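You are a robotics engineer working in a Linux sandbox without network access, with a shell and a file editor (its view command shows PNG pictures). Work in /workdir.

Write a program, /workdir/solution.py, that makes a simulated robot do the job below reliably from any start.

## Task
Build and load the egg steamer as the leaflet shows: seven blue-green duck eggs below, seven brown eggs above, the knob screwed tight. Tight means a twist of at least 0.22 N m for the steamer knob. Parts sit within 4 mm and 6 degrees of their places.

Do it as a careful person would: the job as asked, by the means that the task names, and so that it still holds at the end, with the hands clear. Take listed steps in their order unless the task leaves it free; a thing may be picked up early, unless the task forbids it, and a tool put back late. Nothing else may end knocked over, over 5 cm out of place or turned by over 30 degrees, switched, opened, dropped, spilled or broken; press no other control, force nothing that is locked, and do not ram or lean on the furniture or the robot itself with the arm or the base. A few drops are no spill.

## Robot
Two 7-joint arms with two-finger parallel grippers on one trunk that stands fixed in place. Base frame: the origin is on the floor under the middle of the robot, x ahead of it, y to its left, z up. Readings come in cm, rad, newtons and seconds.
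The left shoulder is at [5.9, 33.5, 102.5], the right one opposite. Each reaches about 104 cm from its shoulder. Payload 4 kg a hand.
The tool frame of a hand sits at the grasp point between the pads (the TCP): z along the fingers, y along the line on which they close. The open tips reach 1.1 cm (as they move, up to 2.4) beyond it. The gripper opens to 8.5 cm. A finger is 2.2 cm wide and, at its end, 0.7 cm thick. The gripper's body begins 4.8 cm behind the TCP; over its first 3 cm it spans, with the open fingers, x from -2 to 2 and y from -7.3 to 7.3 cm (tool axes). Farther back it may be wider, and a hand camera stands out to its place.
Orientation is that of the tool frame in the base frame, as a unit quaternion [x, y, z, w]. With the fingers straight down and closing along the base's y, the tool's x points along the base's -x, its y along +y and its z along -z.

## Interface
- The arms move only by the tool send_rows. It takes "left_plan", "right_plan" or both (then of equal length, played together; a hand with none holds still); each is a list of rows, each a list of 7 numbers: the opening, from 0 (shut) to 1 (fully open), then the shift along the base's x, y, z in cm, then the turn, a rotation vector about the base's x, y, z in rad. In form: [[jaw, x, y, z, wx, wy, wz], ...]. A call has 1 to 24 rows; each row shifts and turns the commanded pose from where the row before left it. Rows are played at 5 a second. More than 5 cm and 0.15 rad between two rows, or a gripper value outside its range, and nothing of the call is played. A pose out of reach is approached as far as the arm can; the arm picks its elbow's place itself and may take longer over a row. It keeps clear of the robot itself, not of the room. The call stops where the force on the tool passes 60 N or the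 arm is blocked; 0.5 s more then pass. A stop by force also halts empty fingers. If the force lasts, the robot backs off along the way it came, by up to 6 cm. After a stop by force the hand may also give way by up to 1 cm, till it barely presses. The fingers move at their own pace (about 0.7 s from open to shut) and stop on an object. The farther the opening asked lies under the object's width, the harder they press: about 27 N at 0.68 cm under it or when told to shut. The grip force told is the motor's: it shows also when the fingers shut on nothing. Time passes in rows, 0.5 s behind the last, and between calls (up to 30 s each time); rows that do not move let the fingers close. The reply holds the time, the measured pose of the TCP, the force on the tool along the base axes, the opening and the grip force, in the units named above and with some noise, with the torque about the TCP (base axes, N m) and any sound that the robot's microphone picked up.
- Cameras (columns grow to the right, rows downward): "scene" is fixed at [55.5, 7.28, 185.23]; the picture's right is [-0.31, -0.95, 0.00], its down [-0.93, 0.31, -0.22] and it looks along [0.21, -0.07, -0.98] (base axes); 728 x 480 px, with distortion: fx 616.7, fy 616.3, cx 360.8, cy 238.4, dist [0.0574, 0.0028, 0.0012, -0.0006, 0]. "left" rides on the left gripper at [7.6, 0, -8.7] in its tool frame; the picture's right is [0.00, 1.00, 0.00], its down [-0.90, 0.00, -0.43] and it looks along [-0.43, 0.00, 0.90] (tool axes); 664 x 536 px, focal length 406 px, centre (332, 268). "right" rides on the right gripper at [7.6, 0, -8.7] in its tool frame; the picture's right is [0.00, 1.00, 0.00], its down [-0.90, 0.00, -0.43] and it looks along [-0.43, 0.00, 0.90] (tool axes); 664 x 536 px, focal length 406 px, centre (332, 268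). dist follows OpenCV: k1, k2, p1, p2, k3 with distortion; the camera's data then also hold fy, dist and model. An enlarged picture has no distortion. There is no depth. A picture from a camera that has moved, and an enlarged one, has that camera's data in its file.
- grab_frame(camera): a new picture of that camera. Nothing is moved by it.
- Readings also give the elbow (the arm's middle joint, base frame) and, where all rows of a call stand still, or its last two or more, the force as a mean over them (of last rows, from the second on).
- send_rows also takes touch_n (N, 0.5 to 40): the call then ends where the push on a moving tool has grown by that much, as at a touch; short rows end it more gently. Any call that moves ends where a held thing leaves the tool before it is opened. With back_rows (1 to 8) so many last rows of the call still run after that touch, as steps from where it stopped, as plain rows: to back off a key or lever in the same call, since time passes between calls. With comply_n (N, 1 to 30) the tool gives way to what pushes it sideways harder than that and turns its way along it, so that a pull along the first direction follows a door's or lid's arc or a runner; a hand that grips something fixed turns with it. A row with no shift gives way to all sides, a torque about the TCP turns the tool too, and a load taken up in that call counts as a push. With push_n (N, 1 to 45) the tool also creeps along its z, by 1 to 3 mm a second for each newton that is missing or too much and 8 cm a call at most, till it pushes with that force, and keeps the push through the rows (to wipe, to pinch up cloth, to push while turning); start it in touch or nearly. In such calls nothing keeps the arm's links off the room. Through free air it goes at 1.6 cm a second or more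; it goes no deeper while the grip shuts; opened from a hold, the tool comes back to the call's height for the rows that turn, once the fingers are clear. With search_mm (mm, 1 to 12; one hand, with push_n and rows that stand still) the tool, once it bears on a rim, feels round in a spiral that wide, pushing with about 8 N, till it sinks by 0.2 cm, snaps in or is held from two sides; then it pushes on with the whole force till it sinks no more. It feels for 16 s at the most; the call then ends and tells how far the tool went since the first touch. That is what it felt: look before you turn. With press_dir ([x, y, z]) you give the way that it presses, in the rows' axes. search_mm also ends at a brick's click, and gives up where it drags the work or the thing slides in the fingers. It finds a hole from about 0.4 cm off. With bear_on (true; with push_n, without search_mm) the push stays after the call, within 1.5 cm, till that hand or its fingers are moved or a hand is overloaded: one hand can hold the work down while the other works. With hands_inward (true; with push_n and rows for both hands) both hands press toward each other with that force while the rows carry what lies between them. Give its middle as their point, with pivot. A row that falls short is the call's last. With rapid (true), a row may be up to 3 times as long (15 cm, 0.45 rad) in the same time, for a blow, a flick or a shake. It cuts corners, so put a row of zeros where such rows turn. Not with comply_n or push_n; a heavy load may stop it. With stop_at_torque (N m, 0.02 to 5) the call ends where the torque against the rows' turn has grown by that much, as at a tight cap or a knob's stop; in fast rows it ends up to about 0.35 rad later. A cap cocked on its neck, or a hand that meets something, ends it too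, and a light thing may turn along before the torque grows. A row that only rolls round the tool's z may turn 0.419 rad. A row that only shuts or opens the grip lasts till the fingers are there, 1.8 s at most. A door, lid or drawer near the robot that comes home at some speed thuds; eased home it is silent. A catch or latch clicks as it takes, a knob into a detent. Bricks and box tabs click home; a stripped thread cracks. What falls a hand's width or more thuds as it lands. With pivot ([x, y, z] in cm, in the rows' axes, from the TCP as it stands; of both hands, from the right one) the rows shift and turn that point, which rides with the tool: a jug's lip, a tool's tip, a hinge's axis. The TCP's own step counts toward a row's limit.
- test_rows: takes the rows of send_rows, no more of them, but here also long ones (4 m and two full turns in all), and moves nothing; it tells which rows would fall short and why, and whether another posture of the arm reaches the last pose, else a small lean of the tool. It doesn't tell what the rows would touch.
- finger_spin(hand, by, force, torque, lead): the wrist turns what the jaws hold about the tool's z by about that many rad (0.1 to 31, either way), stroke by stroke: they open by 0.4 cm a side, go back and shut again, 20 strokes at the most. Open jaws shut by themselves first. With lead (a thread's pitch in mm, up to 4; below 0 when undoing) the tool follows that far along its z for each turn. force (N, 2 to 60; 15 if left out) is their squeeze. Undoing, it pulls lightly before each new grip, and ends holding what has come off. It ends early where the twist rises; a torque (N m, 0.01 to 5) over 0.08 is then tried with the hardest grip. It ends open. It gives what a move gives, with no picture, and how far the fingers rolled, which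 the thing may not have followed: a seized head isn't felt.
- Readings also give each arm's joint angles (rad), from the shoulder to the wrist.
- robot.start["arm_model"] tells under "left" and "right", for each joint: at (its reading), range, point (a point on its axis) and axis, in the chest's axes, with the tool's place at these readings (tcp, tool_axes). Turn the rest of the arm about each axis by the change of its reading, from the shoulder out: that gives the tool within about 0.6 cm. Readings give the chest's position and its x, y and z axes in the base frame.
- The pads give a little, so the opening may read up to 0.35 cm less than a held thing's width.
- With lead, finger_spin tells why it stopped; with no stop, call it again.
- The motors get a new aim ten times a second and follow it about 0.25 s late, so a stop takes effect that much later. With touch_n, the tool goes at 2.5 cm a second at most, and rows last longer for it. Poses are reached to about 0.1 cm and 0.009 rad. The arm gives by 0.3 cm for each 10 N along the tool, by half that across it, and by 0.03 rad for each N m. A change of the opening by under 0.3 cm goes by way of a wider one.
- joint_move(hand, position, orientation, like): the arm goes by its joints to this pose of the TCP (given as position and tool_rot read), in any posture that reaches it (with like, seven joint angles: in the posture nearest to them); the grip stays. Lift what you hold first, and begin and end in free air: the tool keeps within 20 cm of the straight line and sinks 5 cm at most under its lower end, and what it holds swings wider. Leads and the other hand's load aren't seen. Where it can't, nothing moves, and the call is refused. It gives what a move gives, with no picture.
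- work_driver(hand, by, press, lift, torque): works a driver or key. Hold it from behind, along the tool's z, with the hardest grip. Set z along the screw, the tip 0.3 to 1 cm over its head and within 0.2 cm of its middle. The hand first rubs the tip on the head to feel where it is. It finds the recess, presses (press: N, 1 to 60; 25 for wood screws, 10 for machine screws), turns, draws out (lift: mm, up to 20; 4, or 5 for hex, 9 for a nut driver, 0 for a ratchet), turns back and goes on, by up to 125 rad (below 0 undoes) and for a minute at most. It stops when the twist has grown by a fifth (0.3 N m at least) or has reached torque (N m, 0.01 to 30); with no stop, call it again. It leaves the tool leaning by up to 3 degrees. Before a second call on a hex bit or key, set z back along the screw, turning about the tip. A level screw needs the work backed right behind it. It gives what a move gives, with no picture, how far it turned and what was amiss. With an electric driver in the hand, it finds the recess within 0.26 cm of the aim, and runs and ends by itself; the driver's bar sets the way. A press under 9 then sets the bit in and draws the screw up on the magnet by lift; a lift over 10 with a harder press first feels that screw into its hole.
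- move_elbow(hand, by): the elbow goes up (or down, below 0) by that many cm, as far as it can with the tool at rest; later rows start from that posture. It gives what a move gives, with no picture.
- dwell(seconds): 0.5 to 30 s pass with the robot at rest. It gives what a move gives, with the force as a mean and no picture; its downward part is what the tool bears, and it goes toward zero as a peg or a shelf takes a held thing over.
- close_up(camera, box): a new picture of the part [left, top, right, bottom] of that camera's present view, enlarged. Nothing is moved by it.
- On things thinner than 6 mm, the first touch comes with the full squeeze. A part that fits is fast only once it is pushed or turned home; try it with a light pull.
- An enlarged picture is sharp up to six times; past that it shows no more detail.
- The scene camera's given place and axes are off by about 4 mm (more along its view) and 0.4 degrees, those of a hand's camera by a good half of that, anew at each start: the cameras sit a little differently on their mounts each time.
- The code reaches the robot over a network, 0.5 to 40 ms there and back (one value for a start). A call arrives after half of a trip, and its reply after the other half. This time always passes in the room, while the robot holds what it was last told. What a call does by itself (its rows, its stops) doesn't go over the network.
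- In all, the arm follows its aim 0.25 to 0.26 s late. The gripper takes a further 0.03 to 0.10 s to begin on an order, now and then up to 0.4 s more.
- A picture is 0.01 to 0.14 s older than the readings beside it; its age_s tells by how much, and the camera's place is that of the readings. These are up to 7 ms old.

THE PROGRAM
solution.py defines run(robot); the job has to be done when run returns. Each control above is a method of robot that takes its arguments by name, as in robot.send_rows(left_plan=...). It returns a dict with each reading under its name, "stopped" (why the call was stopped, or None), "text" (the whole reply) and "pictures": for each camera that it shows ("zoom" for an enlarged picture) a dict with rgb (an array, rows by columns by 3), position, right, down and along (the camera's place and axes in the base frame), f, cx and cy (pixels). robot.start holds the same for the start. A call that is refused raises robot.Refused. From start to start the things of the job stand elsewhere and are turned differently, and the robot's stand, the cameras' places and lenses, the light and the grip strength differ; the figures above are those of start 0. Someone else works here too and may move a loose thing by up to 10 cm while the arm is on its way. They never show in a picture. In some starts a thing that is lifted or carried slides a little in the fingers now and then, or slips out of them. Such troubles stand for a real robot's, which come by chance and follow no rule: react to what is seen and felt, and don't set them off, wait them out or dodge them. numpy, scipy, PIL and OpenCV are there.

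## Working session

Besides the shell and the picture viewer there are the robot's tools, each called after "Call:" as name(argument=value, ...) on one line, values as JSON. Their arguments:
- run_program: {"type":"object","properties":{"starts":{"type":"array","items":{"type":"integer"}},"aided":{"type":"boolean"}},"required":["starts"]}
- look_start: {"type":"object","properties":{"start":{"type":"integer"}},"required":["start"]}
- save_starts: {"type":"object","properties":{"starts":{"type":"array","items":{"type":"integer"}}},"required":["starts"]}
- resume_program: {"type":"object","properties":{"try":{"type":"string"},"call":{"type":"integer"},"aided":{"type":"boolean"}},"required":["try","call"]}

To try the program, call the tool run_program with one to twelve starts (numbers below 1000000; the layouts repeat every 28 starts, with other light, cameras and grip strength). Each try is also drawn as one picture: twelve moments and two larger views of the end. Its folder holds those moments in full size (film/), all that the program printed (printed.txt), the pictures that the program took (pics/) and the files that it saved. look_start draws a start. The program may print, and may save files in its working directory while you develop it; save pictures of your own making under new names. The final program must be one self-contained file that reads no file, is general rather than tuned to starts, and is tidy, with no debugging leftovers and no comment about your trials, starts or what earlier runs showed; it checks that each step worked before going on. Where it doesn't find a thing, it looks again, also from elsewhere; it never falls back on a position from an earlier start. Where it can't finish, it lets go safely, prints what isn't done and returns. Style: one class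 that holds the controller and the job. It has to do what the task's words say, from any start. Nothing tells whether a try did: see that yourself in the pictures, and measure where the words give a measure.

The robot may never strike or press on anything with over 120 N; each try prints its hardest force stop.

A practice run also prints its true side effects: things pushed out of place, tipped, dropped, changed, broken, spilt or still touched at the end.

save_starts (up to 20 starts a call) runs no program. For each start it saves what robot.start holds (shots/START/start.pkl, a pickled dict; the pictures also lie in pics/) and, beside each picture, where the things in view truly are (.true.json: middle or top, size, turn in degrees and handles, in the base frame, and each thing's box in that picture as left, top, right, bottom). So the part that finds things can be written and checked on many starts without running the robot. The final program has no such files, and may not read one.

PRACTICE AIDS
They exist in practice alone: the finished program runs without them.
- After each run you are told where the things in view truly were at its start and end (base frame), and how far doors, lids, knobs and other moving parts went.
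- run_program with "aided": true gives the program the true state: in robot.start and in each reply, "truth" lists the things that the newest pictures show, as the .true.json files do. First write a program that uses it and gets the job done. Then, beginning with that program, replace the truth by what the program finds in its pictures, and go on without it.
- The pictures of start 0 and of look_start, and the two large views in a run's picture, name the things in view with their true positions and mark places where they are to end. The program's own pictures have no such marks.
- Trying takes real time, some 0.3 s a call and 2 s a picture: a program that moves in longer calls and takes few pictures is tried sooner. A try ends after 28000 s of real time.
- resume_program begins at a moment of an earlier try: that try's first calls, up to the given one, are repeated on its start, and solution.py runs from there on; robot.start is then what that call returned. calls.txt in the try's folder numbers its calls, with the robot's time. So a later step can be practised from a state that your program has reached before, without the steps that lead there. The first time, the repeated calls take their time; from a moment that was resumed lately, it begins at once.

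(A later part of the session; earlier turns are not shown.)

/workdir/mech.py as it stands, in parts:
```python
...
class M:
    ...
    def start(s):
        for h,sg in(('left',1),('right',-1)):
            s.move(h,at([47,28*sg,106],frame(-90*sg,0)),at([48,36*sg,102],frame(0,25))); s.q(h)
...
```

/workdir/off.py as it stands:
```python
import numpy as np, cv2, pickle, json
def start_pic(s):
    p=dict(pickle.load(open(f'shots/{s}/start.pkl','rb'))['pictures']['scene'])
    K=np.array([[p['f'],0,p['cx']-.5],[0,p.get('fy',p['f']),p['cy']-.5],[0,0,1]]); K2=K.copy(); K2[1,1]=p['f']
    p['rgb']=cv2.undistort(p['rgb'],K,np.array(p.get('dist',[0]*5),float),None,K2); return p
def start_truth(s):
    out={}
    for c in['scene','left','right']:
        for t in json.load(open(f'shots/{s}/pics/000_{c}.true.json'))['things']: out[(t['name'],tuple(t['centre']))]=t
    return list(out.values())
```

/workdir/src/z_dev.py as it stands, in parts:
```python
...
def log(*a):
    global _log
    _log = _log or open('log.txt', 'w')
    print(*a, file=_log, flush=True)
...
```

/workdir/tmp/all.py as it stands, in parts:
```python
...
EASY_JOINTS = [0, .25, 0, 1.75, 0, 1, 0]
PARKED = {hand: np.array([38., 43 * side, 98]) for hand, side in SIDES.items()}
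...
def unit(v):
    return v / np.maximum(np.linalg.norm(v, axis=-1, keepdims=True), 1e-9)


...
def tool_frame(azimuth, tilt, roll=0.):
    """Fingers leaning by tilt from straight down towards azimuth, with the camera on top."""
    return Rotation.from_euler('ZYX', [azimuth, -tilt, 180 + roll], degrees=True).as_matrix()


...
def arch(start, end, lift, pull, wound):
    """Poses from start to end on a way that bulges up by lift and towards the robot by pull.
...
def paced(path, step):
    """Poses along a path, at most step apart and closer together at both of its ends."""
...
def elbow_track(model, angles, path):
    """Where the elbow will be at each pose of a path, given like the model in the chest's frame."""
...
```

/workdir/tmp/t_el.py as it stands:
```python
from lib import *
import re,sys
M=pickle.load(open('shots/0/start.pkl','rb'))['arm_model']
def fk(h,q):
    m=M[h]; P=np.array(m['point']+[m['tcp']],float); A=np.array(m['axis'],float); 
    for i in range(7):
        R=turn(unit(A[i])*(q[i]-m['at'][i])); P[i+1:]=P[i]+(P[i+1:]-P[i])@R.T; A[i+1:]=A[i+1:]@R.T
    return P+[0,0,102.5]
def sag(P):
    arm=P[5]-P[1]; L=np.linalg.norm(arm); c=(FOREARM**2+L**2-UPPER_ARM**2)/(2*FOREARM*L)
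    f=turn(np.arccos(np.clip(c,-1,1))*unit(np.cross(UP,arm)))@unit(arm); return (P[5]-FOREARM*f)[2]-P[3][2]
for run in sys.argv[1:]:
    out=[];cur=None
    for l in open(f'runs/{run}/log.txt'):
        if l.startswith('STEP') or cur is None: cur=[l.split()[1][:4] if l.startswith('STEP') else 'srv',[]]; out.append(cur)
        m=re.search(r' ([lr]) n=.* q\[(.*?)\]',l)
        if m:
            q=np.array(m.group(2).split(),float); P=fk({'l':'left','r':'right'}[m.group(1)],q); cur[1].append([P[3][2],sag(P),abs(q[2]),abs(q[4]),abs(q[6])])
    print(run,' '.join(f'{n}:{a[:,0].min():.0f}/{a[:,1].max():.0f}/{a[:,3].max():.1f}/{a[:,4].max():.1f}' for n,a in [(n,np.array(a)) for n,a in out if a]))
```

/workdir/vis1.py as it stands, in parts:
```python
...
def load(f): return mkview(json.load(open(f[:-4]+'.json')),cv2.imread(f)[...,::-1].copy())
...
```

```bash
cd /workdir && cat > tmp/t_elb.py <<'EOF'
from lib import *
import re,sys
st=pickle.load(open(glob.glob('shots/*/start.pkl')[0],'rb'))
M=st['arm_model']; print(M['left']['range'])
pat=re.compile(r't=(\S+) (send_|move_|joint) (l|r) n=(\d+) \[(.*?)\] \[(.*?)\] F.* q\[(.*?)\] e\[(.*?)\] (.*)')
rows=[]
for d in sorted(glob.glob('runs/02[6-9]*')+glob.glob('runs/03*')):
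    last={}
    for l in open(d+'/log.txt'):
        m=pat.search(l)
        if not m: continue
        f=lambda s: np.array(s.split(),float)
        h=m[3]; cur=SimpleNamespace(run=d[5:],t=m[1],kind=m[2],h=h,n=int(m[4]),p=f(m[5]),a=f(m[6]),q=f(m[7]),e=f(m[8]),rest=m[9],prev=last.get(h))
        last[h]=cur; rows.append(cur)
out=lambda r: r.e[1]*(1 if r.h=='l' else -1)
big=[r for r in rows if out(r)>54 and r.prev and out(r.prev)<=54]
print(len(rows),len(big))
for r in big: print(r.run,r.t,r.kind,r.h,r.n,r.prev.p.round(),r.prev.a,'->',r.p.round(),r.a,r.prev.q,r.q,r.prev.e,r.e)
EOF
./py tmp/t_elb.py | sed 's/  */ /g; s/\. / /g; s/\.\]/]/g' | cut -c1-230 | head -70
```

```text
[[-3.05433, 3.05433], [-2.19911, 2.19911], [-3.05433, 3.05433], [0.03491, 2.53073], [-3.05433, 3.05433], [-2.04204, 2.04204], [-3.05433, 3.05433]]
7957 317
026_start112 137.8 send_ r 13 [ 38 -43 98] [-0 0 -0] -> [ 62 -12 83] [45 65 -1] [-0.3 0.1 0 1.9 -0 1.1 0.3] [-0.6 1.3 -1 2.1 0.2 -0.6 1.1] [ 11 -35 144] [ 39 -57 114]
026_start112 205.6 send_ r 16 [ 38 -43 98] [-0 -0 0] -> [ 69 -21 84] [80 65 -1] [-0.3 0.1 0 1.9 -0 1.1 0.3] [-0.7 1.4 -1 1.2 -0.2 0.9 1.9] [ 12 -35 144] [ 37 -60 111]
026_start112 224.5 send_ r 16 [57 3 84] [35 65 0] -> [ 38 -43 98] [0 0 0] [ 0.8 0.9 0.3 2.2 -3.1 1.1 2.9] [-1.3 0.6 -1.6 1.9 -2.5 -1.3 2.7] [ 30 -10 128] [ 11 -57 137]
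026_start112 237.6 send_ l 14 [38 43 98] [ 0 -0 -0] -> [60 18 83] [-63 65 0] [-0.3 0.1 0 1.9 -0 1.1 0.3] [-0.9 1.4 -1.1 1.9 -0.3 0.1 1.9] [ 12 35 144] [ 32 66 110]
026_start113 161.5 send_ r 11 [ 38 -43 98] [ 0 0 -0] -> [ 60 -25 86] [30 55 -0] [-0.3 0.1 0 1.9 -0 1.1 0.3] [-0.8 1 -0.9 2.3 -0 -0.6 1 ] [ 11 -35 144] [ 30 -58 126]
026_start113 225.5 send_ l 12 [38 43 98] [ 0 -0 -0] -> [63 25 83] [-32 65 1] [-0.1 0.1 0.3 1.9 -0 1.1 0.4] [-0.9 1.4 -1.1 2.2 -0 -0.6 1.4] [ 12 34 144] [ 30 67 109]
026_start114 117.0 send_ l 13 [ 44 20 120] [-0 40 0] -> [58 13 84] [-46 65 1] [ 0.1 -0.2 -0.3 1.8 0.3 1 -0.6] [ 2.5 -1.2 2.3 2.3 0.4 -0.7 0.9] [ -4 35 143] [ 38 56 118]
026_start114 170.8 send_ r 14 [ 38 -43 98] [0 0 0] -> [ 53 -26 84] [58 65 -0] [-0.3 0.1 0 1.9 -0 1.1 0.3] [-1.2 1.4 -1.1 2.1 -0.6 0.1 2.3] [ 11 -35 144] [ 21 -71 112]
026_start114 196.6 send_ l 12 [38 43 98] [-0 0 0] -> [61 19 84] [-38 65 0] [-0.2 0.1 0.1 1.9 -0 1.1 0.3] [-0.8 1.3 -1 2.2 0.2 -0.6 1.2] [ 11 35 144] [ 33 62 114]
026_start115 155.9 send_ r 6 [63 -7 84] [48 65 0] -> [ 56 -16 85] [66 65 -1] [-0.5 1.3 -1 2 0.2 -0.6 1 ] [-0.9 1.4 -1.2 2 0.6 0.1 1.1] [ 41 -52 116] [ 30 -67 109]
026_start115 176.2 send_ r 14 [50 -3 84] [-13 65 0] -> [ 38 -43 98] [0 0 0] [ 0.8 1 -0.5 2 -1.3 -1.5 0.3] [-1.3 0.6 -1.6 1.9 -2.5 -1.3 2.7] [ 31 -8 126] [ 11 -57 137]
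026_start115 192.6 send_ r 15 [ 38 -43 98] [ 0 -0 -0] -> [ 50 -14 85] [71 65 0] [-0.3 0.1 -0 1.9 0 1.1 0.3] [-0.9 1.3 -1.1 2.1 -1 0.1 2.6] [ 12 -36 144] [ 30 -66 114]
026_start116 136.4 send_ l 15 [46 17 84] [24 65 1] -> [38 43 98] [0 0 0] [ 0.4 1.3 -1 2.2 1.8 2.1 -3.1] [-1.2 1 -1.9 1.9 0.9 1.7 -0.8] [ 43 17 116] [ 17 66 126]
026_start116 148.6 send_ l 15 [38 43 98] [0 0 0] -> [48 29 83] [-55 65 0] [-0.3 0.1 -0 1.9 0 1.1 0.3] [-1.2 1.2 -0.9 2.2 -1.3 0.3 3.1] [ 12 35 144] [ 18 71 117]
026_start116 163.4 send_ l 15 [38 43 98] [-0 0 -0] -> [49 24 84] [-61 65 0] [-0.9 0.2 -0.8 1.9 0.2 1.1 0.1] [-1.2 1.3 -1.1 2.2 -1 0.1 2.7] [ 10 40 144] [ 20 71 113]
026_start116 191.3 send_ l 16 [44 12 83] [19 65 0] -> [38 43 98] [0 0 0] [ 0.5 1.3 -1 2.2 1.8 2 -3.1] [-1.2 1 -2 1.9 0.9 1.7 -0.9] [ 41 13 115] [ 18 67 125]
026_start116 201.9 send_ l 15 [38 43 98] [ 0 -0 -0] -> [57 15 84] [-67 65 0] [-0.3 0.1 0 1.9 -0 1.1 0.3] [-0.9 1.4 -1.1 2 -0.2 0.1 1.8] [ 12 35 144] [ 32 65 110]
026_start116 219.5 send_ l 14 [51 3 83] [13 65 0] -> [38 43 98] [0 0 0] [ 0.6 1.2 -0.8 2 -1.2 -1.7 0.4] [-1.2 1 -1.9 1.9 -2.2 -1.6 2.3] [ 38 12 120] [ 16 65 128]
026_start116 233.9 send_ l 15 [38 43 98] [-0 0 -0] -> [49 16 84] [-69 65 -1] [-0.3 0.1 0 1.9 -0 1.1 0.3] [-0.9 1.2 -0.8 2.2 -1.4 0.4 3 ] [ 12 35 144] [ 30 62 120]
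026_start117 128.7 send_ l 14 [56 9 84] [-2 65 0] -> [38 43 98] [ 0 0 -0] [ 0.3 1.1 -0.7 2.3 2.4 1.6 -2.7] [-1.3 0.9 -1.8 1.9 0.8 1.5 -0.7] [ 41 23 123] [ 14 63 130]
026_start117 138.8 send_ l 14 [38 43 98] [ 0 -0 0] -> [61 18 83] [-63 65 1] [-0.3 0.1 0 1.9 0 1.1 0.3] [-0.9 1.4 -1.1 1.9 -0.4 0.1 2 ] [ 12 36 144] [ 31 65 111]
026_start117 153.1 send_ l 14 [38 43 98] [-0 0 0] -> [52 25 84] [-57 65 -0] [-0.2 0.1 0.1 1.9 -0 1.1 0.3] [-1 1.1 -0.7 2.2 -1.5 0.5 3 ] [ 11 35 144] [ 26 64 123]
026_start117 185.1 send_ l 14 [38 43 98] [ 0 0 -0] -> [58 18 84] [-63 65 -0] [-0.2 0.1 0.1 1.9 -0 1.1 0.3] [-0.9 1.4 -1.1 2 -0.4 0.1 2 ] [ 12 35 144] [ 30 67 111]
026_start118 116.1 send_ l 12 [ 44 20 120] [-0 40 0] -> [55 16 84] [-67 65 0] [ 0.1 -0.2 -0.3 1.8 0.3 1 -0.6] [ 2.1 -1.5 1.9 2.1 0.6 0.1 1.1] [ -3 35 143] [ 30 67 108]
026_start118 170.0 send_ r 13 [ 38 -43 98] [ 0 -0 0] -> [ 67 -20 84] [35 64 -0] [-0.2 0.1 0.1 1.9 -0 1.1 0.3] [-0.7 1.2 -1 2.1 0.2 -0.6 1 ] [ 12 -35 144] [ 36 -59 117]
026_start118 233.9 send_ l 13 [38 43 98] [ 0 0 -0] -> [61 10 84] [-46 65 0] [-0.4 0.1 -0.1 1.9 0 1.1 0.3] [-0.6 1.2 -0.9 2.1 0.3 -0.6 0.9] [ 11 36 144] [ 39 55 118]
026_start119 115.3 send_ l 13 [ 44 20 120] [-0 40 0] -> [52 5 85] [-79 65 1] [ 0.1 -0.2 -0.4 1.8 0.3 1 -0.6] [ 2.4 -1.4 1.9 2 0.5 0.1 1.2] [ -4 34 143] [ 37 60 108]
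026_start119 153.1 send_ l 15 [38 43 98] [ 0 -0 -0] -> [58 10 85] [-71 65 -0] [-0.1 0.1 0.2 1.9 -0 1.1 0.3] [-0.8 1.4 -1.1 1.9 -0.4 0.1 1.9] [ 12 34 144] [ 35 62 112]
026_start119 202.3 send_ l 10 [38 43 98] [ 0 -0 0] -> [49 26 89] [-41 41 0] [-0.3 0.1 -0 1.9 0 1.1 0.3] [-1 0.7 -1 2.3 -0.6 -0 1.5] [ 12 35 144] [ 20 55 136]
026_start119 209.4 send_ l 7 [49 26 89] [-41 41 -0] -> [56 16 84] [-66 65 -0] [-0.8 0.5 -0.7 2.3 1.4 -0.2 -0.5] [-0.6 1.1 -0.6 2 1.6 -0.6 -0.2] [ 20 48 139] [ 35 55 124]
026_start119 228.2 send_ r 13 [ 38 -43 98] [ 0 -0 0] -> [ 58 -28 84] [53 65 0] [-0.3 0.1 0.1 1.9 -0 1.1 0.3] [-1.2 1.4 -1.1 2 -0.3 0.1 1.9] [ 12 -35 144] [ 22 -71 111]
026_start120 133.1 send_ l 18 [ 48 -13 85] [-48 65 0] -> [38 43 98] [ 0 -0 -0] [ 0.2 1.2 -0.9 2.2 2.9 1.2 -2.3] [-1.3 0.6 -1.5 1.9 0.6 1.3 -0.4] [ 44 25 120] [ 10 56 138]
026_start120 143.8 send_ r 14 [ 38 -43 98] [ 0 -0 0] -> [ 50 -29 84] [53 65 0] [-0.2 0.1 0.1 1.9 -0 1.1 0.3] [-1.2 1.2 -0.9 2.2 -1.4 0.3 3 ] [ 12 -35 144] [ 18 -71 117]
026_start120 170.0 send_ r 14 [50 -5 85] [-14 65 -0] -> [ 38 -43 98] [-0 -0 -0] [ 0.7 1 -0.6 2 1.8 1.6 -2.9] [-1.3 0.7 -1.7 1.9 0.7 1.4 -0.6] [ 33 -10 125] [ 12 -60 134]
026_start120 179.3 send_ r 14 [ 38 -43 98] [0 0 0] -> [ 55 -16 84] [65 65 0] [-0.3 0.1 0 1.9 -0 1.1 0.3] [-0.9 1.4 -1.1 2 -0.2 0.1 1.8] [ 11 -36 144] [ 30 -67 110]
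026_start120 195.9 send_ r 21 [59 26 85] [48 65 0] -> [ 38 -43 98] [-0 -0 -0] [ 0.2 1.6 -1.4 1.6 -0.4 -0.9 1.7] [-1.2 1.1 -2 1.9 -2.2 -1.7 2.3] [ 47 -25 103] [ 19 -67 123]
026_start120 208.8 send_ l 10 [38 43 98] [0 0 0] -> [56 39 89] [-35 42 -0] [-0.3 0.1 0 1.9 0 1.1 0.3] [-1.1 0.7 -0.9 2.1 -0.5 0.2 1.5] [ 12 35 144] [ 18 58 134]
026_start120 237.8 send_ r 13 [ 38 -43 98] [ 0 -0 -0] -> [ 70 -36 84] [43 65 0] [-0.3 0.1 -0 1.9 0 1.1 0.3] [-1.1 1.4 -1.1 1.7 -0.1 0.2 1.7] [ 11 -36 144] [ 25 -70 111]
026_start121 202.8 send_ r 13 [ 38 -43 98] [ 0 -0 0] -> [ 62 -16 83] [40 65 0] [-0.2 0.1 0.1 1.9 -0 1.1 0.3] [-0.7 1.3 -1 2.2 0.1 -0.6 1.2] [ 12 -34 144] [ 36 -60 113]
026_start121 217.1 send_ r 13 [ 52 -11 84] [-21 65 0] -> [ 38 -43 98] [ 0 -0 0] [ 0.5 1.1 -0.7 2.1 -1.3 -1.7 0.3] [-1.2 1 -1.9 1.9 -2.2 -1.6 2.3] [ 39 -15 122] [ 17 -66 126]
026_start121 230.2 send_ r 14 [ 38 -43 98] [-0 -0 0] -> [ 55 -22 84] [60 65 -1] [-0.2 0.1 0.1 1.9 -0 1.1 0.3] [-1.1 1.4 -1.1 2.1 -0.2 0.1 1.9] [ 12 -35 144] [ 25 -70 110]
026_start123 112.2 send_ l 13 [ 44 20 120] [-0 40 0] -> [52 6 84] [-78 65 0] [ 0.1 -0.2 -0.4 1.8 0.3 1 -0.6] [ 2.4 -1.5 1.9 2 0.6 0.1 1.1] [ -4 35 143] [ 37 61 108]
026_start123 185.5 send_ l 14 [38 43 98] [-0 0 0] -> [58 16 84] [-66 64 0] [-0.2 0.1 0.1 1.9 -0 1.1 0.3] [-0.9 1.4 -1.1 1.9 -0.2 0.1 1.8] [ 12 34 144] [ 31 65 111]
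026_start123 203.3 send_ l 14 [52 4 83] [15 65 -0] -> [38 43 98] [-0 -0 -0] [ 0.6 1.2 -0.8 2 -1.2 -1.7 0.4] [-1.2 1 -1.9 1.9 -2.2 -1.6 2.4] [ 38 12 120] [ 16 66 127]
026_start123 219.8 send_ l 15 [38 43 98] [-0 0 0] -> [50 11 84] [-75 65 -0] [-0.3 0.1 -0 1.9 0 1.1 0.3] [-0.8 1.3 -1.1 2.1 -0.9 0.1 2.5] [ 12 35 144] [ 33 63 113]
026_start125 169.6 send_ l 16 [38 43 98] [ 0 -0 -0] -> [53 6 83] [-76 65 -1] [ 0.1 0.1 0.4 1.9 -0.1 1.1 0.4] [-0.7 1.4 -1.1 2 -0.6 0.1 2.2] [ 12 33 144] [ 38 60 111]
026_start125 195.5 send_ r 14 [ 38 -43 98] [ 0 0 -0] -> [ 60 -16 84] [64 65 1] [-0.2 0.1 0.1 1.9 -0 1.1 0.3] [-0.9 1.4 -1.1 1.9 -0.2 0.1 1.8] [ 11 -35 144] [ 32 -65 111]
026_start125 209.3 send_ r 8 [ 60 -16 84] [64 65 1] -> [ 47 -29 84] [55 65 0] [-0.3 0.9 -0.1 1.9 -1.6 1 2.8] [-1.4 1.3 -1.1 2.3 -0.7 0.1 2.4] [ 39 -43 128] [ 13 -73 113]
027_start60 105.7 send_ l 16 [ 44 20 120] [ 0 40 -0] -> [49 29 84] [-55 65 1] [ 0.1 -0.2 -0.4 1.8 0.3 1 -0.6] [ 1.7 -1.4 2 2.3 0.5 0.1 1.3] [ -4 35 143] [ 13 74 109]
027_start60 140.2 send_ l 15 [38 43 98] [-0 -0 0] -> [47 25 84] [-61 65 0] [-0.2 0.1 0.1 1.9 -0 1.1 0.3] [-1.1 1.2 -0.8 2.3 -1.4 0.4 3.1] [ 12 35 144] [ 22 68 120]
027_start60 169.5 send_ l 15 [38 43 98] [0 0 0] -> [49 17 84] [-70 65 0] [-0.6 0.2 -0.3 1.9 0.1 1.1 0.2] [-1 1.3 -1 2.2 -1 0.2 2.7] [ 11 37 144] [ 28 67 114]
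027_start60 194.6 send_ l 15 [43 6 84] [11 65 0] -> [38 43 98] [-0 0 0] [ 0.8 1.1 -0.7 2.2 1.8 1.7 -3 ] [-1.2 1 -1.9 1.9 0.9 1.6 -0.8] [ 32 7 123] [ 16 66 127]
027_start60 204.5 send_ l 15 [38 43 98] [ 0 -0 0] -> [57 15 84] [-66 65 -1] [-0.3 0.1 0 1.9 0 1.1 0.3] [-0.9 1.4 -1.1 2 -0.2 0.1 1.8] [ 12 35 144] [ 32 65 111]
027_start60 217.7 send_ l 14 [51 3 83] [13 65 0] -> [38 43 98] [-0 -0 -0] [ 0.6 1.1 -0.7 2 -1.2 -1.7 0.4] [-1.2 1 -1.9 1.9 -2.2 -1.6 2.3] [ 37 12 121] [ 17 66 126]
027_start60 259.8 send_ l 7 [72 49 83] [13 30 0] -> [70 51 80] [-11 52 -0] [-0.1 0.8 0.2 1.5 -0.4 0.3 0.4] [-1 1.1 -0.8 1.8 0.1 -0.2 0.9] [ 36 37 132] [ 26 65 121]
027_start60 376.3 send_ l 14 [66 6 86] [ 7 35 -0] -> [55 49 84] [-46 35 -0] [ 1.2 1.1 1.2 1.6 -1.1 0.6 0.1] [-1 0.8 -0.5 1.8 -0.5 0.6 1.8] [ 19 -1 123] [ 22 57 133]
027_start60 756.8 send_ r 12 [66 10 94] [11 33 -2] -> [ 63 -26 84] [45 35 0] [ 0.8 0.8 0.1 1.2 0.4 0.7 -0.8] [-0.7 0.9 -0.9 1.8 0.7 0.3 0.3] [ 27 -12 132] [ 31 -55 129]
027_start64 121.8 send_ r 14 [ 38 -43 98] [-0 0 -0] -> [ 50 -30 84] [54 65 -0] [-0.3 0.1 0 1.9 -0 1.1 0.3] [-1.2 1.2 -0.8 2.2 -1.4 0.4 3.1] [ 12 -35 144] [ 19 -69 119]
027_start64 149.9 send_ r 15 [ 38 -43 98] [-0 -0 -0] -> [ 55 -16 83] [66 65 0] [-0.7 0.2 -0.5 1.9 0.1 1.1 0.2] [-0.9 1.4 -1.2 2 0.2 0.1 1.4] [ 11 -38 144] [ 30 -67 109]
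027_start64 166.1 send_ r 21 [59 26 84] [49 65 -0] -> [ 38 -43 98] [ 0 -0 0] [ 0.3 1.3 -1 1.6 -0.4 -0.8 1.2] [-1.3 0.7 -1.7 1.9 -2.4 -1.4 2.6] [ 45 -21 113] [ 12 -60 134]
027_start64 180.8 send_ l 10 [38 43 98] [-0 0 0] -> [56 39 88] [-34 43 0] [-0.3 0.1 0 1.9 -0 1.1 0.3] [-1.1 0.8 -0.9 2.1 -0.4 0.2 1.5] [ 11 35 144] [ 18 59 133]
027_start64 209.0 send_ r 13 [ 38 -43 98] [0 0 0] -> [ 70 -36 84] [43 65 1] [-0.3 0.1 0 1.9 -0 1.1 0.3] [-1.1 1.4 -1.1 1.7 -0.2 0.2 1.7] [ 12 -35 144] [ 25 -69 110]
027_start64 609.1 send_ l 18 [ 49 -14 84] [-49 65 1] -> [38 43 98] [ 0 0 -0] [ 0.2 1.2 -0.9 2.1 2.9 1.1 -2.3] [-1.3 0.6 -1.5 1.9 0.6 1.3 -0.4] [ 44 25 119] [ 10 56 138]
027_start64 619.4 send_ r 14 [ 38 -43 98] [ 0 -0 -0] -> [ 50 -30 84] [53 65 -0] [-0.2 0.1 0.1 1.9 -0 1.1 0.3] [-1.2 1.2 -0.9 2.2 -1.4 0.4 3.1] [ 11 -35 144] [ 19 -69 119]
027_start64 646.7 send_ l 10 [38 43 98] [ 0 -0 0] -> [56 39 88] [-34 43 -0] [-0.3 0.1 0 1.9 -0 1.1 0.3] [-1.1 0.8 -0.9 2.1 -0.4 0.2 1.5] [ 12 36 144] [ 18 59 133]
027_start64 675.4 send_ r 13 [ 38 -43 98] [0 0 0] -> [ 70 -36 84] [43 65 0] [-0.7 0.2 -0.4 1.9 0.1 1.1 0.2] [-1.1 1.4 -1.2 1.7 0.2 0.2 1.4] [ 11 -37 144] [ 24 -70 109]
027_start64 804.2 send_ r 16 [71 -3 94] [-6 35 -0] -> [ 56 -53 84] [55 35 -0] [ 0.9 0.8 0.7 1.3 -0.2 0.6 -0.6] [-1.2 1.1 -1 1.5 0.2 0.8 1.4] [ 25 -8 131] [ 18 -67 123]
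027_start64 1102.0 send_ l 18 [79 -5 98] [-41 32 1] -> [39 41 98] [-2 2 0] [ 0.2 1.2 -1.2 0.7 -2 -1.1 3.1] [-1.3 0.6 -1.6 1.9 -2.5 -1.3 2.7] [ 44 28 119] [ 12 56 137]Traceback (most recent call last):
  File "/workdir/tmp/t_elb.py", line 18, in <module>
    for r in big: print(r.run,r.t,r.kind,r.h,r.n,r.prev.p.round(),r.prev.a,'->',r.p.round(),r.a,r.prev.q,r.q,r.prev.e,r.e)
                  ~~~~~^^^^^^^^^^^^^^^^^^^^^^^^^^^^^^^^^^^^^^^^^^^^^^^^^^^^^^^^^^^^^^^^^^^^^^^^^^^^^^^^^^^^^^^^^^^^^^^^^^^
BrokenPipeError: [Errno 32] Broken pipe
```

```bash
cd /workdir && cat > tmp/elb_lib.py <<'EOF'
from lib import *
import re,sys
st=pickle.load(open(glob.glob('shots/*/start.pkl')[0],'rb'))
M=st['arm_model']; chest=np.array(st['chest position'])
pat=re.compile(r't=(\S+) (send_|move_|joint) (l|r) n=(\d+) \[(.*?)\] \[(.*?)\] F.* q\[(.*?)\] e\[(.*?)\] (.*)')
def load(globs):
    rows=[]
    for d in sorted(sum([glob.glob('runs/'+g) for g in globs],[])):
        last={}
        for l in open(d+'/log.txt'):
            m=pat.search(l)
            if not m: continue
            f=lambda s: np.array(s.split(),float)
            h=m[3]; cur=SimpleNamespace(run=d[5:],t=m[1],kind=m[2],h=h,hand='left' if h=='l' else 'right',n=int(m[4]),p=f(m[5]),a=f(m[6]),q=f(m[7]),e=f(m[8]),rest=m[9],prev=last.get(h))
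            last[h]=cur; rows.append(cur)
    return rows
out=lambda r: r.e[1]*(1 if r.h=='l' else -1)
def paths(r):
    a=(r.prev.p,tool_frame(*r.prev.a)); b=(r.p,tool_frame(*r.a))
    res=[]
    for lift,pull in product((0,3,6,10,15,21),(0,7,14)):
        p=arch(a,b,lift,pull,r.prev.a[0])
        if len(paced([a,*p],4.))==r.n: res.append(((lift,pull),p))
    return res
EOF
cat > tmp/t_elb2.py <<'EOF'
import sys; sys.path.insert(0,'tmp')
from elb_lib import *
for r in load(['032_start178']):
    if r.t in ('691.1','1120.5'):
        a=(r.prev.p,tool_frame(*r.prev.a))
        b=(PARKED['left'],tool_frame(0,0)) if r.t=='691.1' else (np.array([48,24,84.]),tool_frame(-60,65))
        for lift,pull in ((0,0),(6,0),(15,0),(6,7)):
            p=arch(a,b,lift,pull,r.prev.a[0])
            e=chest+list(elbow_track(M['left'],r.prev.q,[(x-chest,f) for x,f in p]))
            print(r.t,lift,pull,len(paced([a,*p],4.)),e[::3,1].round(),e[-1].round(),r.e)
EOF
./py tmp/t_elb2.py; ls tmp/t_el.py tmp/t_ik.py; sed -n 1,40p tmp/t_ik.py
```

```text
691.1 0 0 12 [10. 14. 22. 35. 41. 51. 56. 58.] [ 11.  58. 136.] [ 19.  66. 126.]
691.1 6 0 13 [11. 16. 26. 38. 46. 56. 59. 61.] [ 13.  61. 133.] [ 19.  66. 126.]
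691.1 15 0 16 [11. 19. 31. 32. 32. 33. 33. 35.] [ 12.  35. 144.] [ 19.  66. 126.]
691.1 6 7 14 [10. 13. 22. 38. 56. 64. 67. 68.] [ 20.  68. 122.] [ 19.  66. 126.]
1120.5 0 0 14 [47. 47. 48. 50. 54. 60. 68. 73.] [ 17.  73. 106.] [ 17.  64. 128.]
1120.5 6 0 14 [47. 46. 47. 51. 56. 63. 69. 72.] [ 18.  73. 108.] [ 17.  64. 128.]
1120.5 15 0 17 [47. 44. 46. 51. 57. 64. 69. 72.] [ 18.  73. 108.] [ 17.  64. 128.]
1120.5 6 7 15 [46. 45. 48. 52. 57. 63. 69. 73.] [ 18.  73. 108.] [ 17.  64. 128.]
tmp/t_el.py
tmp/t_ik.py
from lib import *
import sys,re
M=pickle.load(open('shots/0/start.pkl','rb'))['arm_model']
def fk(h,q):
    m=M[h]; P=np.array(m['point']+[m['tcp']],float)+[0,0,102.5]; A=np.vstack([unit(np.array(m['axis'],float)),m['tool_axes']])
    for i in range(7):
        R=turn(A[i]*(q[i]-m['at'][i])); P[i+1:]=P[i]+(P[i+1:]-P[i])@R.T; A[i+1:]=A[i+1:]@R.T
    return P,A
def follow(h,q,path,k=0,rest=np.zeros(7),damp=.02,W=np.ones(7)):
    q=q.copy()
    for p,r in path:
        for it in range(3):
            P,A=fk(h,q); J=np.vstack([np.cross(A[:7],P[7]-P[:7]).T/100,A[:7].T])
            e=np.r_[(p-P[7])/100,turn_between(A[7:].T,r)]
            Ji=(W[:,None]*J.T)@np.linalg.inv((J*W)@J.T+damp**2*np.eye(6))
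            q+=Ji@e+k*(np.eye(7)-Ji@J)@(rest-q); q=np.clip(q,*np.array(M[h]['range']).T)
    return q
data=[]
for s in (56,57,58,59,61,62,63,67):
    prev={}
    for l in open(f'runs/018_start{s}/log.txt'):
        m=re.search(r't=(\S+) (\S+) ([lr]) n=(\d+) \[(.*?)\] \[(.*?)\].* q\[(.*?)\]',l)
        if m:
            h={'l':'left','r':'right'}[m.group(3)]; a=np.array(m.group(6).split(),float)
            cur=((np.array(m.group(5).split(),float),tool_frame(*a)),np.array(m.group(7).split(),float))
            if h in prev and m.group(2)=='send_' and np.linalg.norm(cur[0][0]-prev[h][0][0])>12 and abs(tool_angles(prev[h][0][1])[0])<150: data.append((h,prev[h],cur,int(m.group(4))))
            prev[h]=cur
print(len(data)); data=data[::4]
if __name__=='__main__':
  for k,damp,rest in ((0,.02,0),(0,.05,0),(.005,.02,0),(.02,.02,0),(.005,.02,1)):
    E=[];D=[]
    for h,a,b,n in data:
        q=follow(h,a[1],arch(a[0],b[0],6,0,0)[1::2],k,np.array(M[h]['at'])*rest,damp)
        E.append(np.linalg.norm(fk(h,q)[0][3]-fk(h,b[1])[0][3])); D.append(np.abs(q-b[1]).max())
    print(k,damp,rest,np.percentile(E,[25,50,75,90]),np.percentile(D,[25,50,75,90]))
```

```bash
cd /workdir && for r in runs/026_* runs/031_* runs/032_*; do echo -n "$(( ${r##*start} % 28 )):$(grep -m1 '^survey' $r/log.txt | grep -o 'float64([0-9.]*)' | tr -d 'float()' | sed 's/^64//' | tr '\n' '/') "; done; echo; cat > tmp/t_elb3.py <<'EOF'
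import sys; sys.path.insert(0,'tmp')
from elb_lib import *
R=[r for r in load(['026_*','032_*']) if r.prev and r.kind=='send_' and r.n>=8 and r.rest.strip()=='' and out(r)>50 and abs(r.prev.a[0])<150]
print(len(R)); res=[]
for r in R[::2]:
    P=paths(r)
    if not P: continue
    s=1 if r.h=='l' else -1
    E=[]
    for lp,p in P[:4]:
        e=chest+list(elbow_track(M[r.hand],r.prev.q,[(x-chest,f) for x,f in p]))
        E.append((out(r)-s*e[-1,1],np.linalg.norm(np.diff(np.vstack([r.prev.e,e]),axis=0),axis=1).sum()))
    best=min(E,key=lambda x:abs(x[0])); res.append((*best,E[0][0],np.abs(r.prev.q-EASY_JOINTS).max()))
res=np.array(res); print(len(res))
print('best',np.percentile(res[:,0],[1,5,25,50,75,95,99,100])); print('first',np.percentile(res[:,2],[1,5,25,50,75,95,99,100]))
for a in res[np.argsort(-res[:,0])[:14]]: print(a.round(1))
EOF
time ./py tmp/t_elb3.py
```

```text
0:72.5/72.5/ 1:77.5/67.75/ 2:79.75/68.25/ 3:72.75/73.25/ 4:79.75/63.5/ 5:77.25/68.5/ 6:77.5/67.25/ 7:67.75/80.0/ 8:63.0/80.0/ 9:68.75/77.75/ 11:72.5/73.0/ 13:73.25/73.25/ 0:72.0/72.75/ 1:77.25/68.0/ 2:79.75/68.0/ 3:72.75/72.75/ 5:77.25/67.75/ 6:79.75/67.75/ 7:67.5/80.0/ 9:67.25/80.0/ 10:68.0/77.5/ 13:72.25/73.25/ 
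125
62
best [-2.9  -1.91 -0.08  1.46 10.86 19.55 20.83 21.48]
first [-2.9  -1.89  0.29  6.87 12.95 24.3  26.32 26.95]
[21.5 51.4 26.9  0.3]
[20.4 51.7 25.9  0.3]
[20.4 51.1 25.5  0.3]
[19.6 50.5 24.4  0.3]
[19.1 37.  19.1  0.4]
[18.3 42.9 18.3  3.1]
[17.8 50.2 20.6  0.3]
[17.1 40.8 21.8  0.3]
[14.6 53.8 14.6  2.5]
[13.2 53.3 13.2  2.5]
[13.  40.1 13.   0.3]
[12.7 40.2 12.7  0.3]
[12.2 29.6 12.2  2.2]
[12.  41.7 12.   0.3]
real	0m8.343s
user	0m8.502s
sys	0m0.044s
```

```bash
cd /workdir && cat > tmp/t_elb4.py <<'EOF'
import sys; sys.path.insert(0,'tmp')
from elb_lib import *
R=[r for r in load(['026_*','027_*','031_*','032_*']) if r.prev and r.kind=='send_' and r.n>=8 and r.rest.strip()=='' and abs(r.prev.a[0])<150]
R=[r for k,r in enumerate(R) if out(r)>50 or k%8==0]
data=[]
for i,r in enumerate(R):
    for lp,p in paths(r)[:4]:
        data.append((i,r.hand,r.prev.q,np.array([x-chest for x,f in p]),np.array([f for x,f in p]),r.e-chest,r.q,lp))
print(len(R),len(data))
pickle.dump(data,open('tmp/elb_data.pkl','wb'))
EOF
time ./py tmp/t_elb4.py
cat > tmp/elb_fit.py <<'EOF'
from lib import *
st=pickle.load(open(glob.glob('shots/*/start.pkl')[0],'rb')); M=st['arm_model']
data=pickle.load(open('tmp/elb_data.pkl','rb'))
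I=np.array([d[0] for d in data]); H=[d[1] for d in data]
Q0=np.array([d[2] for d in data]); P=np.array([d[3] for d in data]); F=np.array([d[4] for d in data]); E=np.array([d[5] for d in data]); Q1=np.array([d[6] for d in data])
S=np.array([1 if h=='left' else -1 for h in H])
pts=np.array([[*M[h]['point'],M[h]['tcp']] for h in H],float); axs=np.array([np.vstack([unit(np.array(M[h]['axis'],float)),M[h]['tool_axes']]) for h in H]); at=np.array([M[h]['at'] for h in H]); rng=np.array(M['left']['range'])
def fk(q):
    p,a=pts.copy(),axs.copy()
    for k in range(7):
        R=Rotation.from_rotvec((q-at)[:,k:k+1]*a[:,k]).as_matrix().transpose(0,2,1)
        p[:,k+1:]=p[:,k:k+1]+(p[:,k+1:]-p[:,k:k+1])@R; a[:,k+1:]=a[:,k+1:]@R
    return p,a
def sim(W=np.ones(7),damp=.02,k=0,rest=np.zeros(7),its=3,rot=1,clip=False,up=0):
    q=Q0.copy()
    for j in range(24):
        for _ in range(its):
            p,a=fk(q); J=np.concatenate([np.cross(a[:,:7],p[:,7:]-p[:,:7])/100,rot*a[:,:7]],2).transpose(0,2,1)
            e=np.c_[(P[:,j]-p[:,7])/100,rot*Rotation.from_matrix(F[:,j]@a[:,7:]).as_rotvec()]
            Ji=(W[:,None]*J.transpose(0,2,1))@np.linalg.inv((J*W)@J.transpose(0,2,1)+damp**2*np.eye(6))
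            g=k*(rest-q)
            if up: g=g+up*np.c_[np.cross(a[:,:3],p[:,3:4]-p[:,:3])[:,:,2]/100,np.zeros((len(q),4))]
            q=q+(Ji@e[...,None])[...,0]+((np.eye(7)-Ji@J)@g[...,None])[...,0]
            if clip: q=np.clip(q,*rng.T)
    return q,fk(q)[0][:,3]
def score(**k):
    q,e=sim(**k); d=np.linalg.norm(e-E,axis=1)
    best=np.array([d[I==i].min() for i in np.unique(I)])
    return best
if __name__=='__main__':
    for k in [dict(),dict(damp=.05),dict(damp=.1),dict(damp=.2,its=6),dict(damp=.005),dict(clip=True),dict(rot=.3),dict(rot=.3,damp=.05),dict(W=np.array([1,1,1,1,.3,.3,.3])),dict(W=np.array([1,1,1,1,3,3,3])),dict(k=.01),dict(k=.03),dict(k=.003)]:
        b=score(**k); print(k,np.percentile(b,[25,50,75,90,99]).round(1),b.mean().round(2),flush=True)
EOF
time ./py tmp/elb_fit.py
```

```text
434 982
{} [ 0.6  0.9  4.3 16.7 29.5] 4.52
{'damp': 0.05} [ 0.5  0.9  3.6 16.8 29.6] 4.28
{'damp': 0.1} [ 0.5  0.9  3.6 16.8 29.1] 4.24
{'damp': 0.2, 'its': 6} [ 0.6  0.9  4.  19.  39.1] 4.83
{'damp': 0.005} [ 0.6  0.9  4.3 16.7 29.5] 4.58
{'clip': True} [ 0.6  0.9  4.4 14.9 29.4] 4.36
{'rot': 0.3} [ 0.6  0.9  4.2 16.8 31.2] 4.46
{'rot': 0.3, 'damp': 0.05} [ 0.5  0.9  3.4 16.  37.5] 4.44
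{'W': array([1. , 1. , 1. , 1. , 0.3, 0.3, 0.3])} [ 0.8  2.   5.  11.6 35.7] 4.79
{'W': array([1, 1, 1, 1, 3, 3, 3])} [ 1.2  4.5 21.6 28.7 42.4] 10.82
{'k': 0.01} [ 0.7  1.4  5.1 21.2 34.9] 5.43
{'k': 0.03} [ 1.   3.  11.3 25.1 38.7] 8.08
{'k': 0.003} [ 0.6  1.   3.9 18.1 32.9] 4.67
real	0m28.726s
user	0m28.813s
sys	0m0.088s

real	0m10.589s
user	0m10.696s
sys	0m0.080s
```

```bash
cd /workdir && cat > tmp/t_elb5.py <<'EOF'
import sys; sys.path.insert(0,'tmp')
from elb_fit import *
q,e=sim(damp=.05); d=np.linalg.norm(e-E,axis=1)
best=[np.where(I==i)[0][d[I==i].argmin()] for i in np.unique(I)]
best.sort(key=lambda k:-d[k])
for k in best[:90:4]: print(H[k][0],data[k][7],P[k,-1].round(),Q0[k],'real',Q1[k],'pred',q[k].round(1),round(d[k]),round(S[k]*(E[k,1]-e[k,1])))
EOF
./py tmp/t_elb5.py | sed 's/  */ /g; s/\. / /g; s/\.\]/]/g'
```

```text
l (15, 0) [ 44 12 -20] [-0.9 0.2 -0.8 1.9 0.2 1.1 0.1] real [ 0.5 1.3 -1 2.2 1.8 2 -3.1] pred [-1.2 -1.4 -1.9 2.2 -1.1 0 -0.6] 54 19
r (10, 0) [ 47 -30 -18] [-0.1 0.1 0.3 1.9 -0 1.1 0.4] real [-1.2 1.1 -0.8 2.3 -1.3 0.4 3.1] pred [-0.4 0.9 0.4 2.3 -1.6 1.4 3.2] 30 22
l (10, 0) [ 48 29 -19] [-0.3 0.1 -0 1.9 0 1.1 0.3] real [-1.2 1.2 -0.9 2.2 -1.3 0.3 3.1] pred [-0.6 0.9 0.1 2.3 -1.6 1.2 3.2] 28 20
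r (3, 0) [ 50 -29 -18] [-0.2 0.1 0.1 1.9 -0 1.1 0.3] real [-1.2 1.2 -0.9 2.2 -1.4 0.3 3 ] pred [-0.7 0.9 -0.1 2.3 -1.6 1.1 3.2] 25 17
l (10, 0) [ 47 20 -18] [-0.3 0.1 0 1.9 -0 1.1 0.3] real [-1 1.1 -0.8 2.2 -1.4 0.4 3.1] pred [-0.4 0.9 0 2.3 -1.6 1.2 3.1] 24 19
r (3, 0) [ 50 -30 -19] [-0.2 0.1 0.1 1.9 -0 1.1 0.3] real [-1.2 1.2 -0.9 2.2 -1.4 0.4 3.1] pred [-0.7 0.9 -0.1 2.2 -1.6 1.1 3.2] 21 14
r (0, 0) [ 55 -22 -18] [-0.3 0.1 0.1 1.9 -0 1.1 0.3] real [-1.1 1.4 -1.1 2.1 -0.4 0.1 2 ] pred [-0.8 1 -0.5 2.1 -1.6 0.7 3 ] 21 12
l (15, 0) [38 43 -4] [ 0.6 1.2 -1 2.2 1.8 2 -3.1] real [-1.2 1 -1.9 1.9 0.9 1.7 -0.9] pred [-0.9 1.4 -2.4 1.9 1.1 2.2 -1.3] 19 1
r (0, 0) [ 56 -15 -18] [-0.2 0.1 0.1 1.9 -0 1.1 0.3] real [-0.9 1.4 -1.1 2 -0.3 0.1 1.9] pred [-0.6 1 -0.6 2 -1.5 0.6 2.9] 18 12
r (15, 0) [ 38 -43 -5] [ 0.5 1.2 -1 2.2 1.8 2 -3.1] real [-1.2 1 -1.9 1.9 0.9 1.7 -0.8] pred [-0.9 1.4 -2.3 1.9 1.1 2.2 -1.2] 18 -1
r (0, 0) [ 58 -28 -18] [-0.3 0.1 0.1 1.9 -0 1.1 0.3] real [-1.2 1.4 -1.1 2 -0.3 0.1 1.9] pred [-0.9 1 -0.6 2 -1.5 0.6 3 ] 17 10
r (15, 0) [ 38 -43 -4] [ 0.5 1.2 -1 2.2 1.7 2 -3.1] real [-1.2 1 -2 1.9 0.9 1.7 -0.9] pred [-0.9 1.4 -2.3 1.9 1.1 2.2 -1.2] 17 0
r (0, 0) [ 55 -17 -19] [-0.3 0.1 0 1.9 -0 1.1 0.3] real [-0.9 1.4 -1.1 2 -0.3 0.1 1.9] pred [-0.7 1.1 -0.7 2 -1.5 0.5 3 ] 15 8
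r (0, 0) [ 38 -43 -4] [ 0.9 1 -0.2 1.9 -1.4 -1.2 0.3] real [-1.3 0.5 -1.4 1.9 -2.7 -1.2 2.9] pred [-0.7 0.2 -0.5 1.9 -3.1 -1.1 3.3] 14 13
r (0, 0) [ 38 -43 -4] [ 0.2 0.9 -0.4 1.4 -1.1 -0.2 1.4] real [-1.3 0.6 -1.6 1.9 -2.5 -1.3 2.7] pred [-1.2 0.3 -1.1 1.9 -2.8 -1.1 3.1] 12 11
l (3, 0) [38 43 -4] [ 0.7 1 -0.6 1.9 -1.3 -1.6 0.4] real [-1.3 0.8 -1.8 1.9 -2.3 -1.5 2.5] pred [-1.3 0.6 -1.5 1.9 -2.5 -1.3 2.7] 11 7
l (6, 0) [ 58 13 -18] [ 0.1 -0.2 -0.3 1.8 0.3 1 -0.6] real [ 2.5 -1.2 2.3 2.3 0.4 -0.7 0.9] pred [ 2.6 -1 2.5 2.3 0.6 -0.8 0.5] 10 7
r (10, 7) [ 47 -30 -18] [-0 0.1 0.3 1.9 -0 1.1 0.4] real [-1.4 1.5 -1.2 2.3 0.9 0.1 0.9] pred [ 1.7 -1.3 2.2 2.3 -1 0.2 2.8] 8 3
l (3, 0) [38 43 -5] [ 0.6 1.1 -0.7 2 -1.2 -1.7 0.4] real [-1.2 1 -1.9 1.9 -2.2 -1.6 2.3] pred [-1.3 0.8 -1.8 1.9 -2.3 -1.5 2.5] 7 3
r (0, 0) [ 60 -16 -18] [-0.2 0.1 0.1 1.9 -0 1.1 0.3] real [-0.9 1.4 -1.1 1.9 -0.2 0.1 1.8] pred [-0.8 1.3 -1 1.9 -1 0.3 2.5] 6 3
r (0, 0) [ 38 -43 -4] [ 0.2 1.6 -1.4 1.6 -0.4 -0.9 1.7] real [-1.2 1.1 -2 1.9 -2.2 -1.7 2.3] pred [-1.1 1.2 -2.1 1.9 -2.1 -1.9 2.1] 6 -1
r (0, 0) [ 69 -21 -18] [-0.3 0.1 0.1 1.9 -0 1.1 0.3] real [-0.7 1.4 -1 1.3 -0.3 0.9 1.9] pred [-0.6 1.3 -0.7 1.3 -0.6 1 2.1] 6 3
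l (10, 0) [38 43 -4] [ 0.6 1.1 -0.7 2.2 -1.3 -1.7 0.1] real [-1.2 0.9 -1.9 1.9 -2.3 -1.6 2.4] pred [-1.3 0.8 -1.7 1.9 -2.3 -1.5 2.5] 5 3
```

```bash
cd /workdir && cat > tmp/t_elb6.py <<'EOF'
import sys; sys.path.insert(0,'tmp')
from elb_fit import *
def sim2(m=.3,k=1,damp=.05,its=3,mode='null'):
    q=Q0.copy(); track=[]
    for j in range(24):
        for _ in range(its):
            p,a=fk(q); J=np.concatenate([np.cross(a[:,:7],p[:,7:]-p[:,:7])/100,a[:,:7]],2).transpose(0,2,1)
            e=np.c_[(P[:,j]-p[:,7])/100,Rotation.from_matrix(F[:,j]@a[:,7:]).as_rotvec()]
            Ji=J.transpose(0,2,1)@np.linalg.inv(J@J.transpose(0,2,1)+damp**2*np.eye(6))
            g=k*(np.clip(q,rng[:,0]+m,rng[:,1]-m)-q)
            q=q+g+(Ji@(e[...,None]-J@g[...,None]))[...,0]
    return q,fk(q)[0][:,3]
for m,k,its in [(0,1,3),(.1,1,3),(.2,1,3),(.3,1,3),(.45,1,3),(.2,.3,3),(.3,.3,3),(.45,.3,3),(.6,.1,3),(.2,1,6),(.3,1,6),(.3,2,3)]:
    q,e=sim2(m,k,its=its); d=np.linalg.norm(e-E,axis=1)
    best=np.array([np.where(I==i)[0][d[I==i].argmin()] for i in np.unique(I)])
    o=(S*(E[:,1]-e[:,1]))[best]
    print(m,k,its,np.percentile(d[best],[50,75,90,99]).round(1),d[best].mean().round(2),'outward',np.percentile(o,[1,10,50,90,97,100]).round(1),flush=True)
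EOF
./py tmp/t_elb6.py
```

```text
0 1 3 [ 0.9  3.6 13.9 29.5] 4.08 outward [-3.  -1.2  0.2  8.6 18.3 26.4]
0.1 1 3 [ 0.9  3.4 12.7 28.8] 3.99 outward [-3.  -1.2  0.2  8.2 18.3 24.6]
0.2 1 3 [ 0.9  3.2 13.  28.6] 3.91 outward [-3.3 -1.1  0.2  8.2 18.3 24.6]
0.3 1 3 [ 0.9  2.8 11.4 29.9] 3.81 outward [-4.3 -1.1  0.2  7.6 18.2 26.3]
0.45 1 3 [ 1.   4.8 18.1 33.9] 4.9 outward [-9.  -1.6  0.2  9.7 18.3 32.6]
0.2 0.3 3 [ 0.9  3.1 12.  29.4] 3.92 outward [-3.  -1.1  0.2  8.5 18.3 27.9]
0.3 0.3 3 [ 0.9  2.8 12.  29.5] 3.75 outward [-3.1 -0.9  0.2  7.3 18.3 27.4]
0.45 0.3 3 [ 0.9  3.2 12.  29.8] 3.93 outward [-4.4 -1.   0.2  7.2 18.3 26.5]
0.6 0.1 3 [ 0.9  2.9 12.1 31.9] 3.94 outward [-3.5 -0.8  0.2  7.3 18.7 30.4]
0.2 1 6 [ 0.9  3.1 13.1 29.8] 3.99 outward [-3.2 -1.1  0.2  8.3 18.7 25.1]
0.3 1 6 [ 0.9  3.1 16.  33.5] 4.25 outward [-8.5 -1.2  0.1  7.4 19.7 31. ]
0.3 2 3 [ 0.9  3.2 14.7 32.6] 4.17 outward [-8.6 -1.3  0.1  7.9 18.6 30.8]
```

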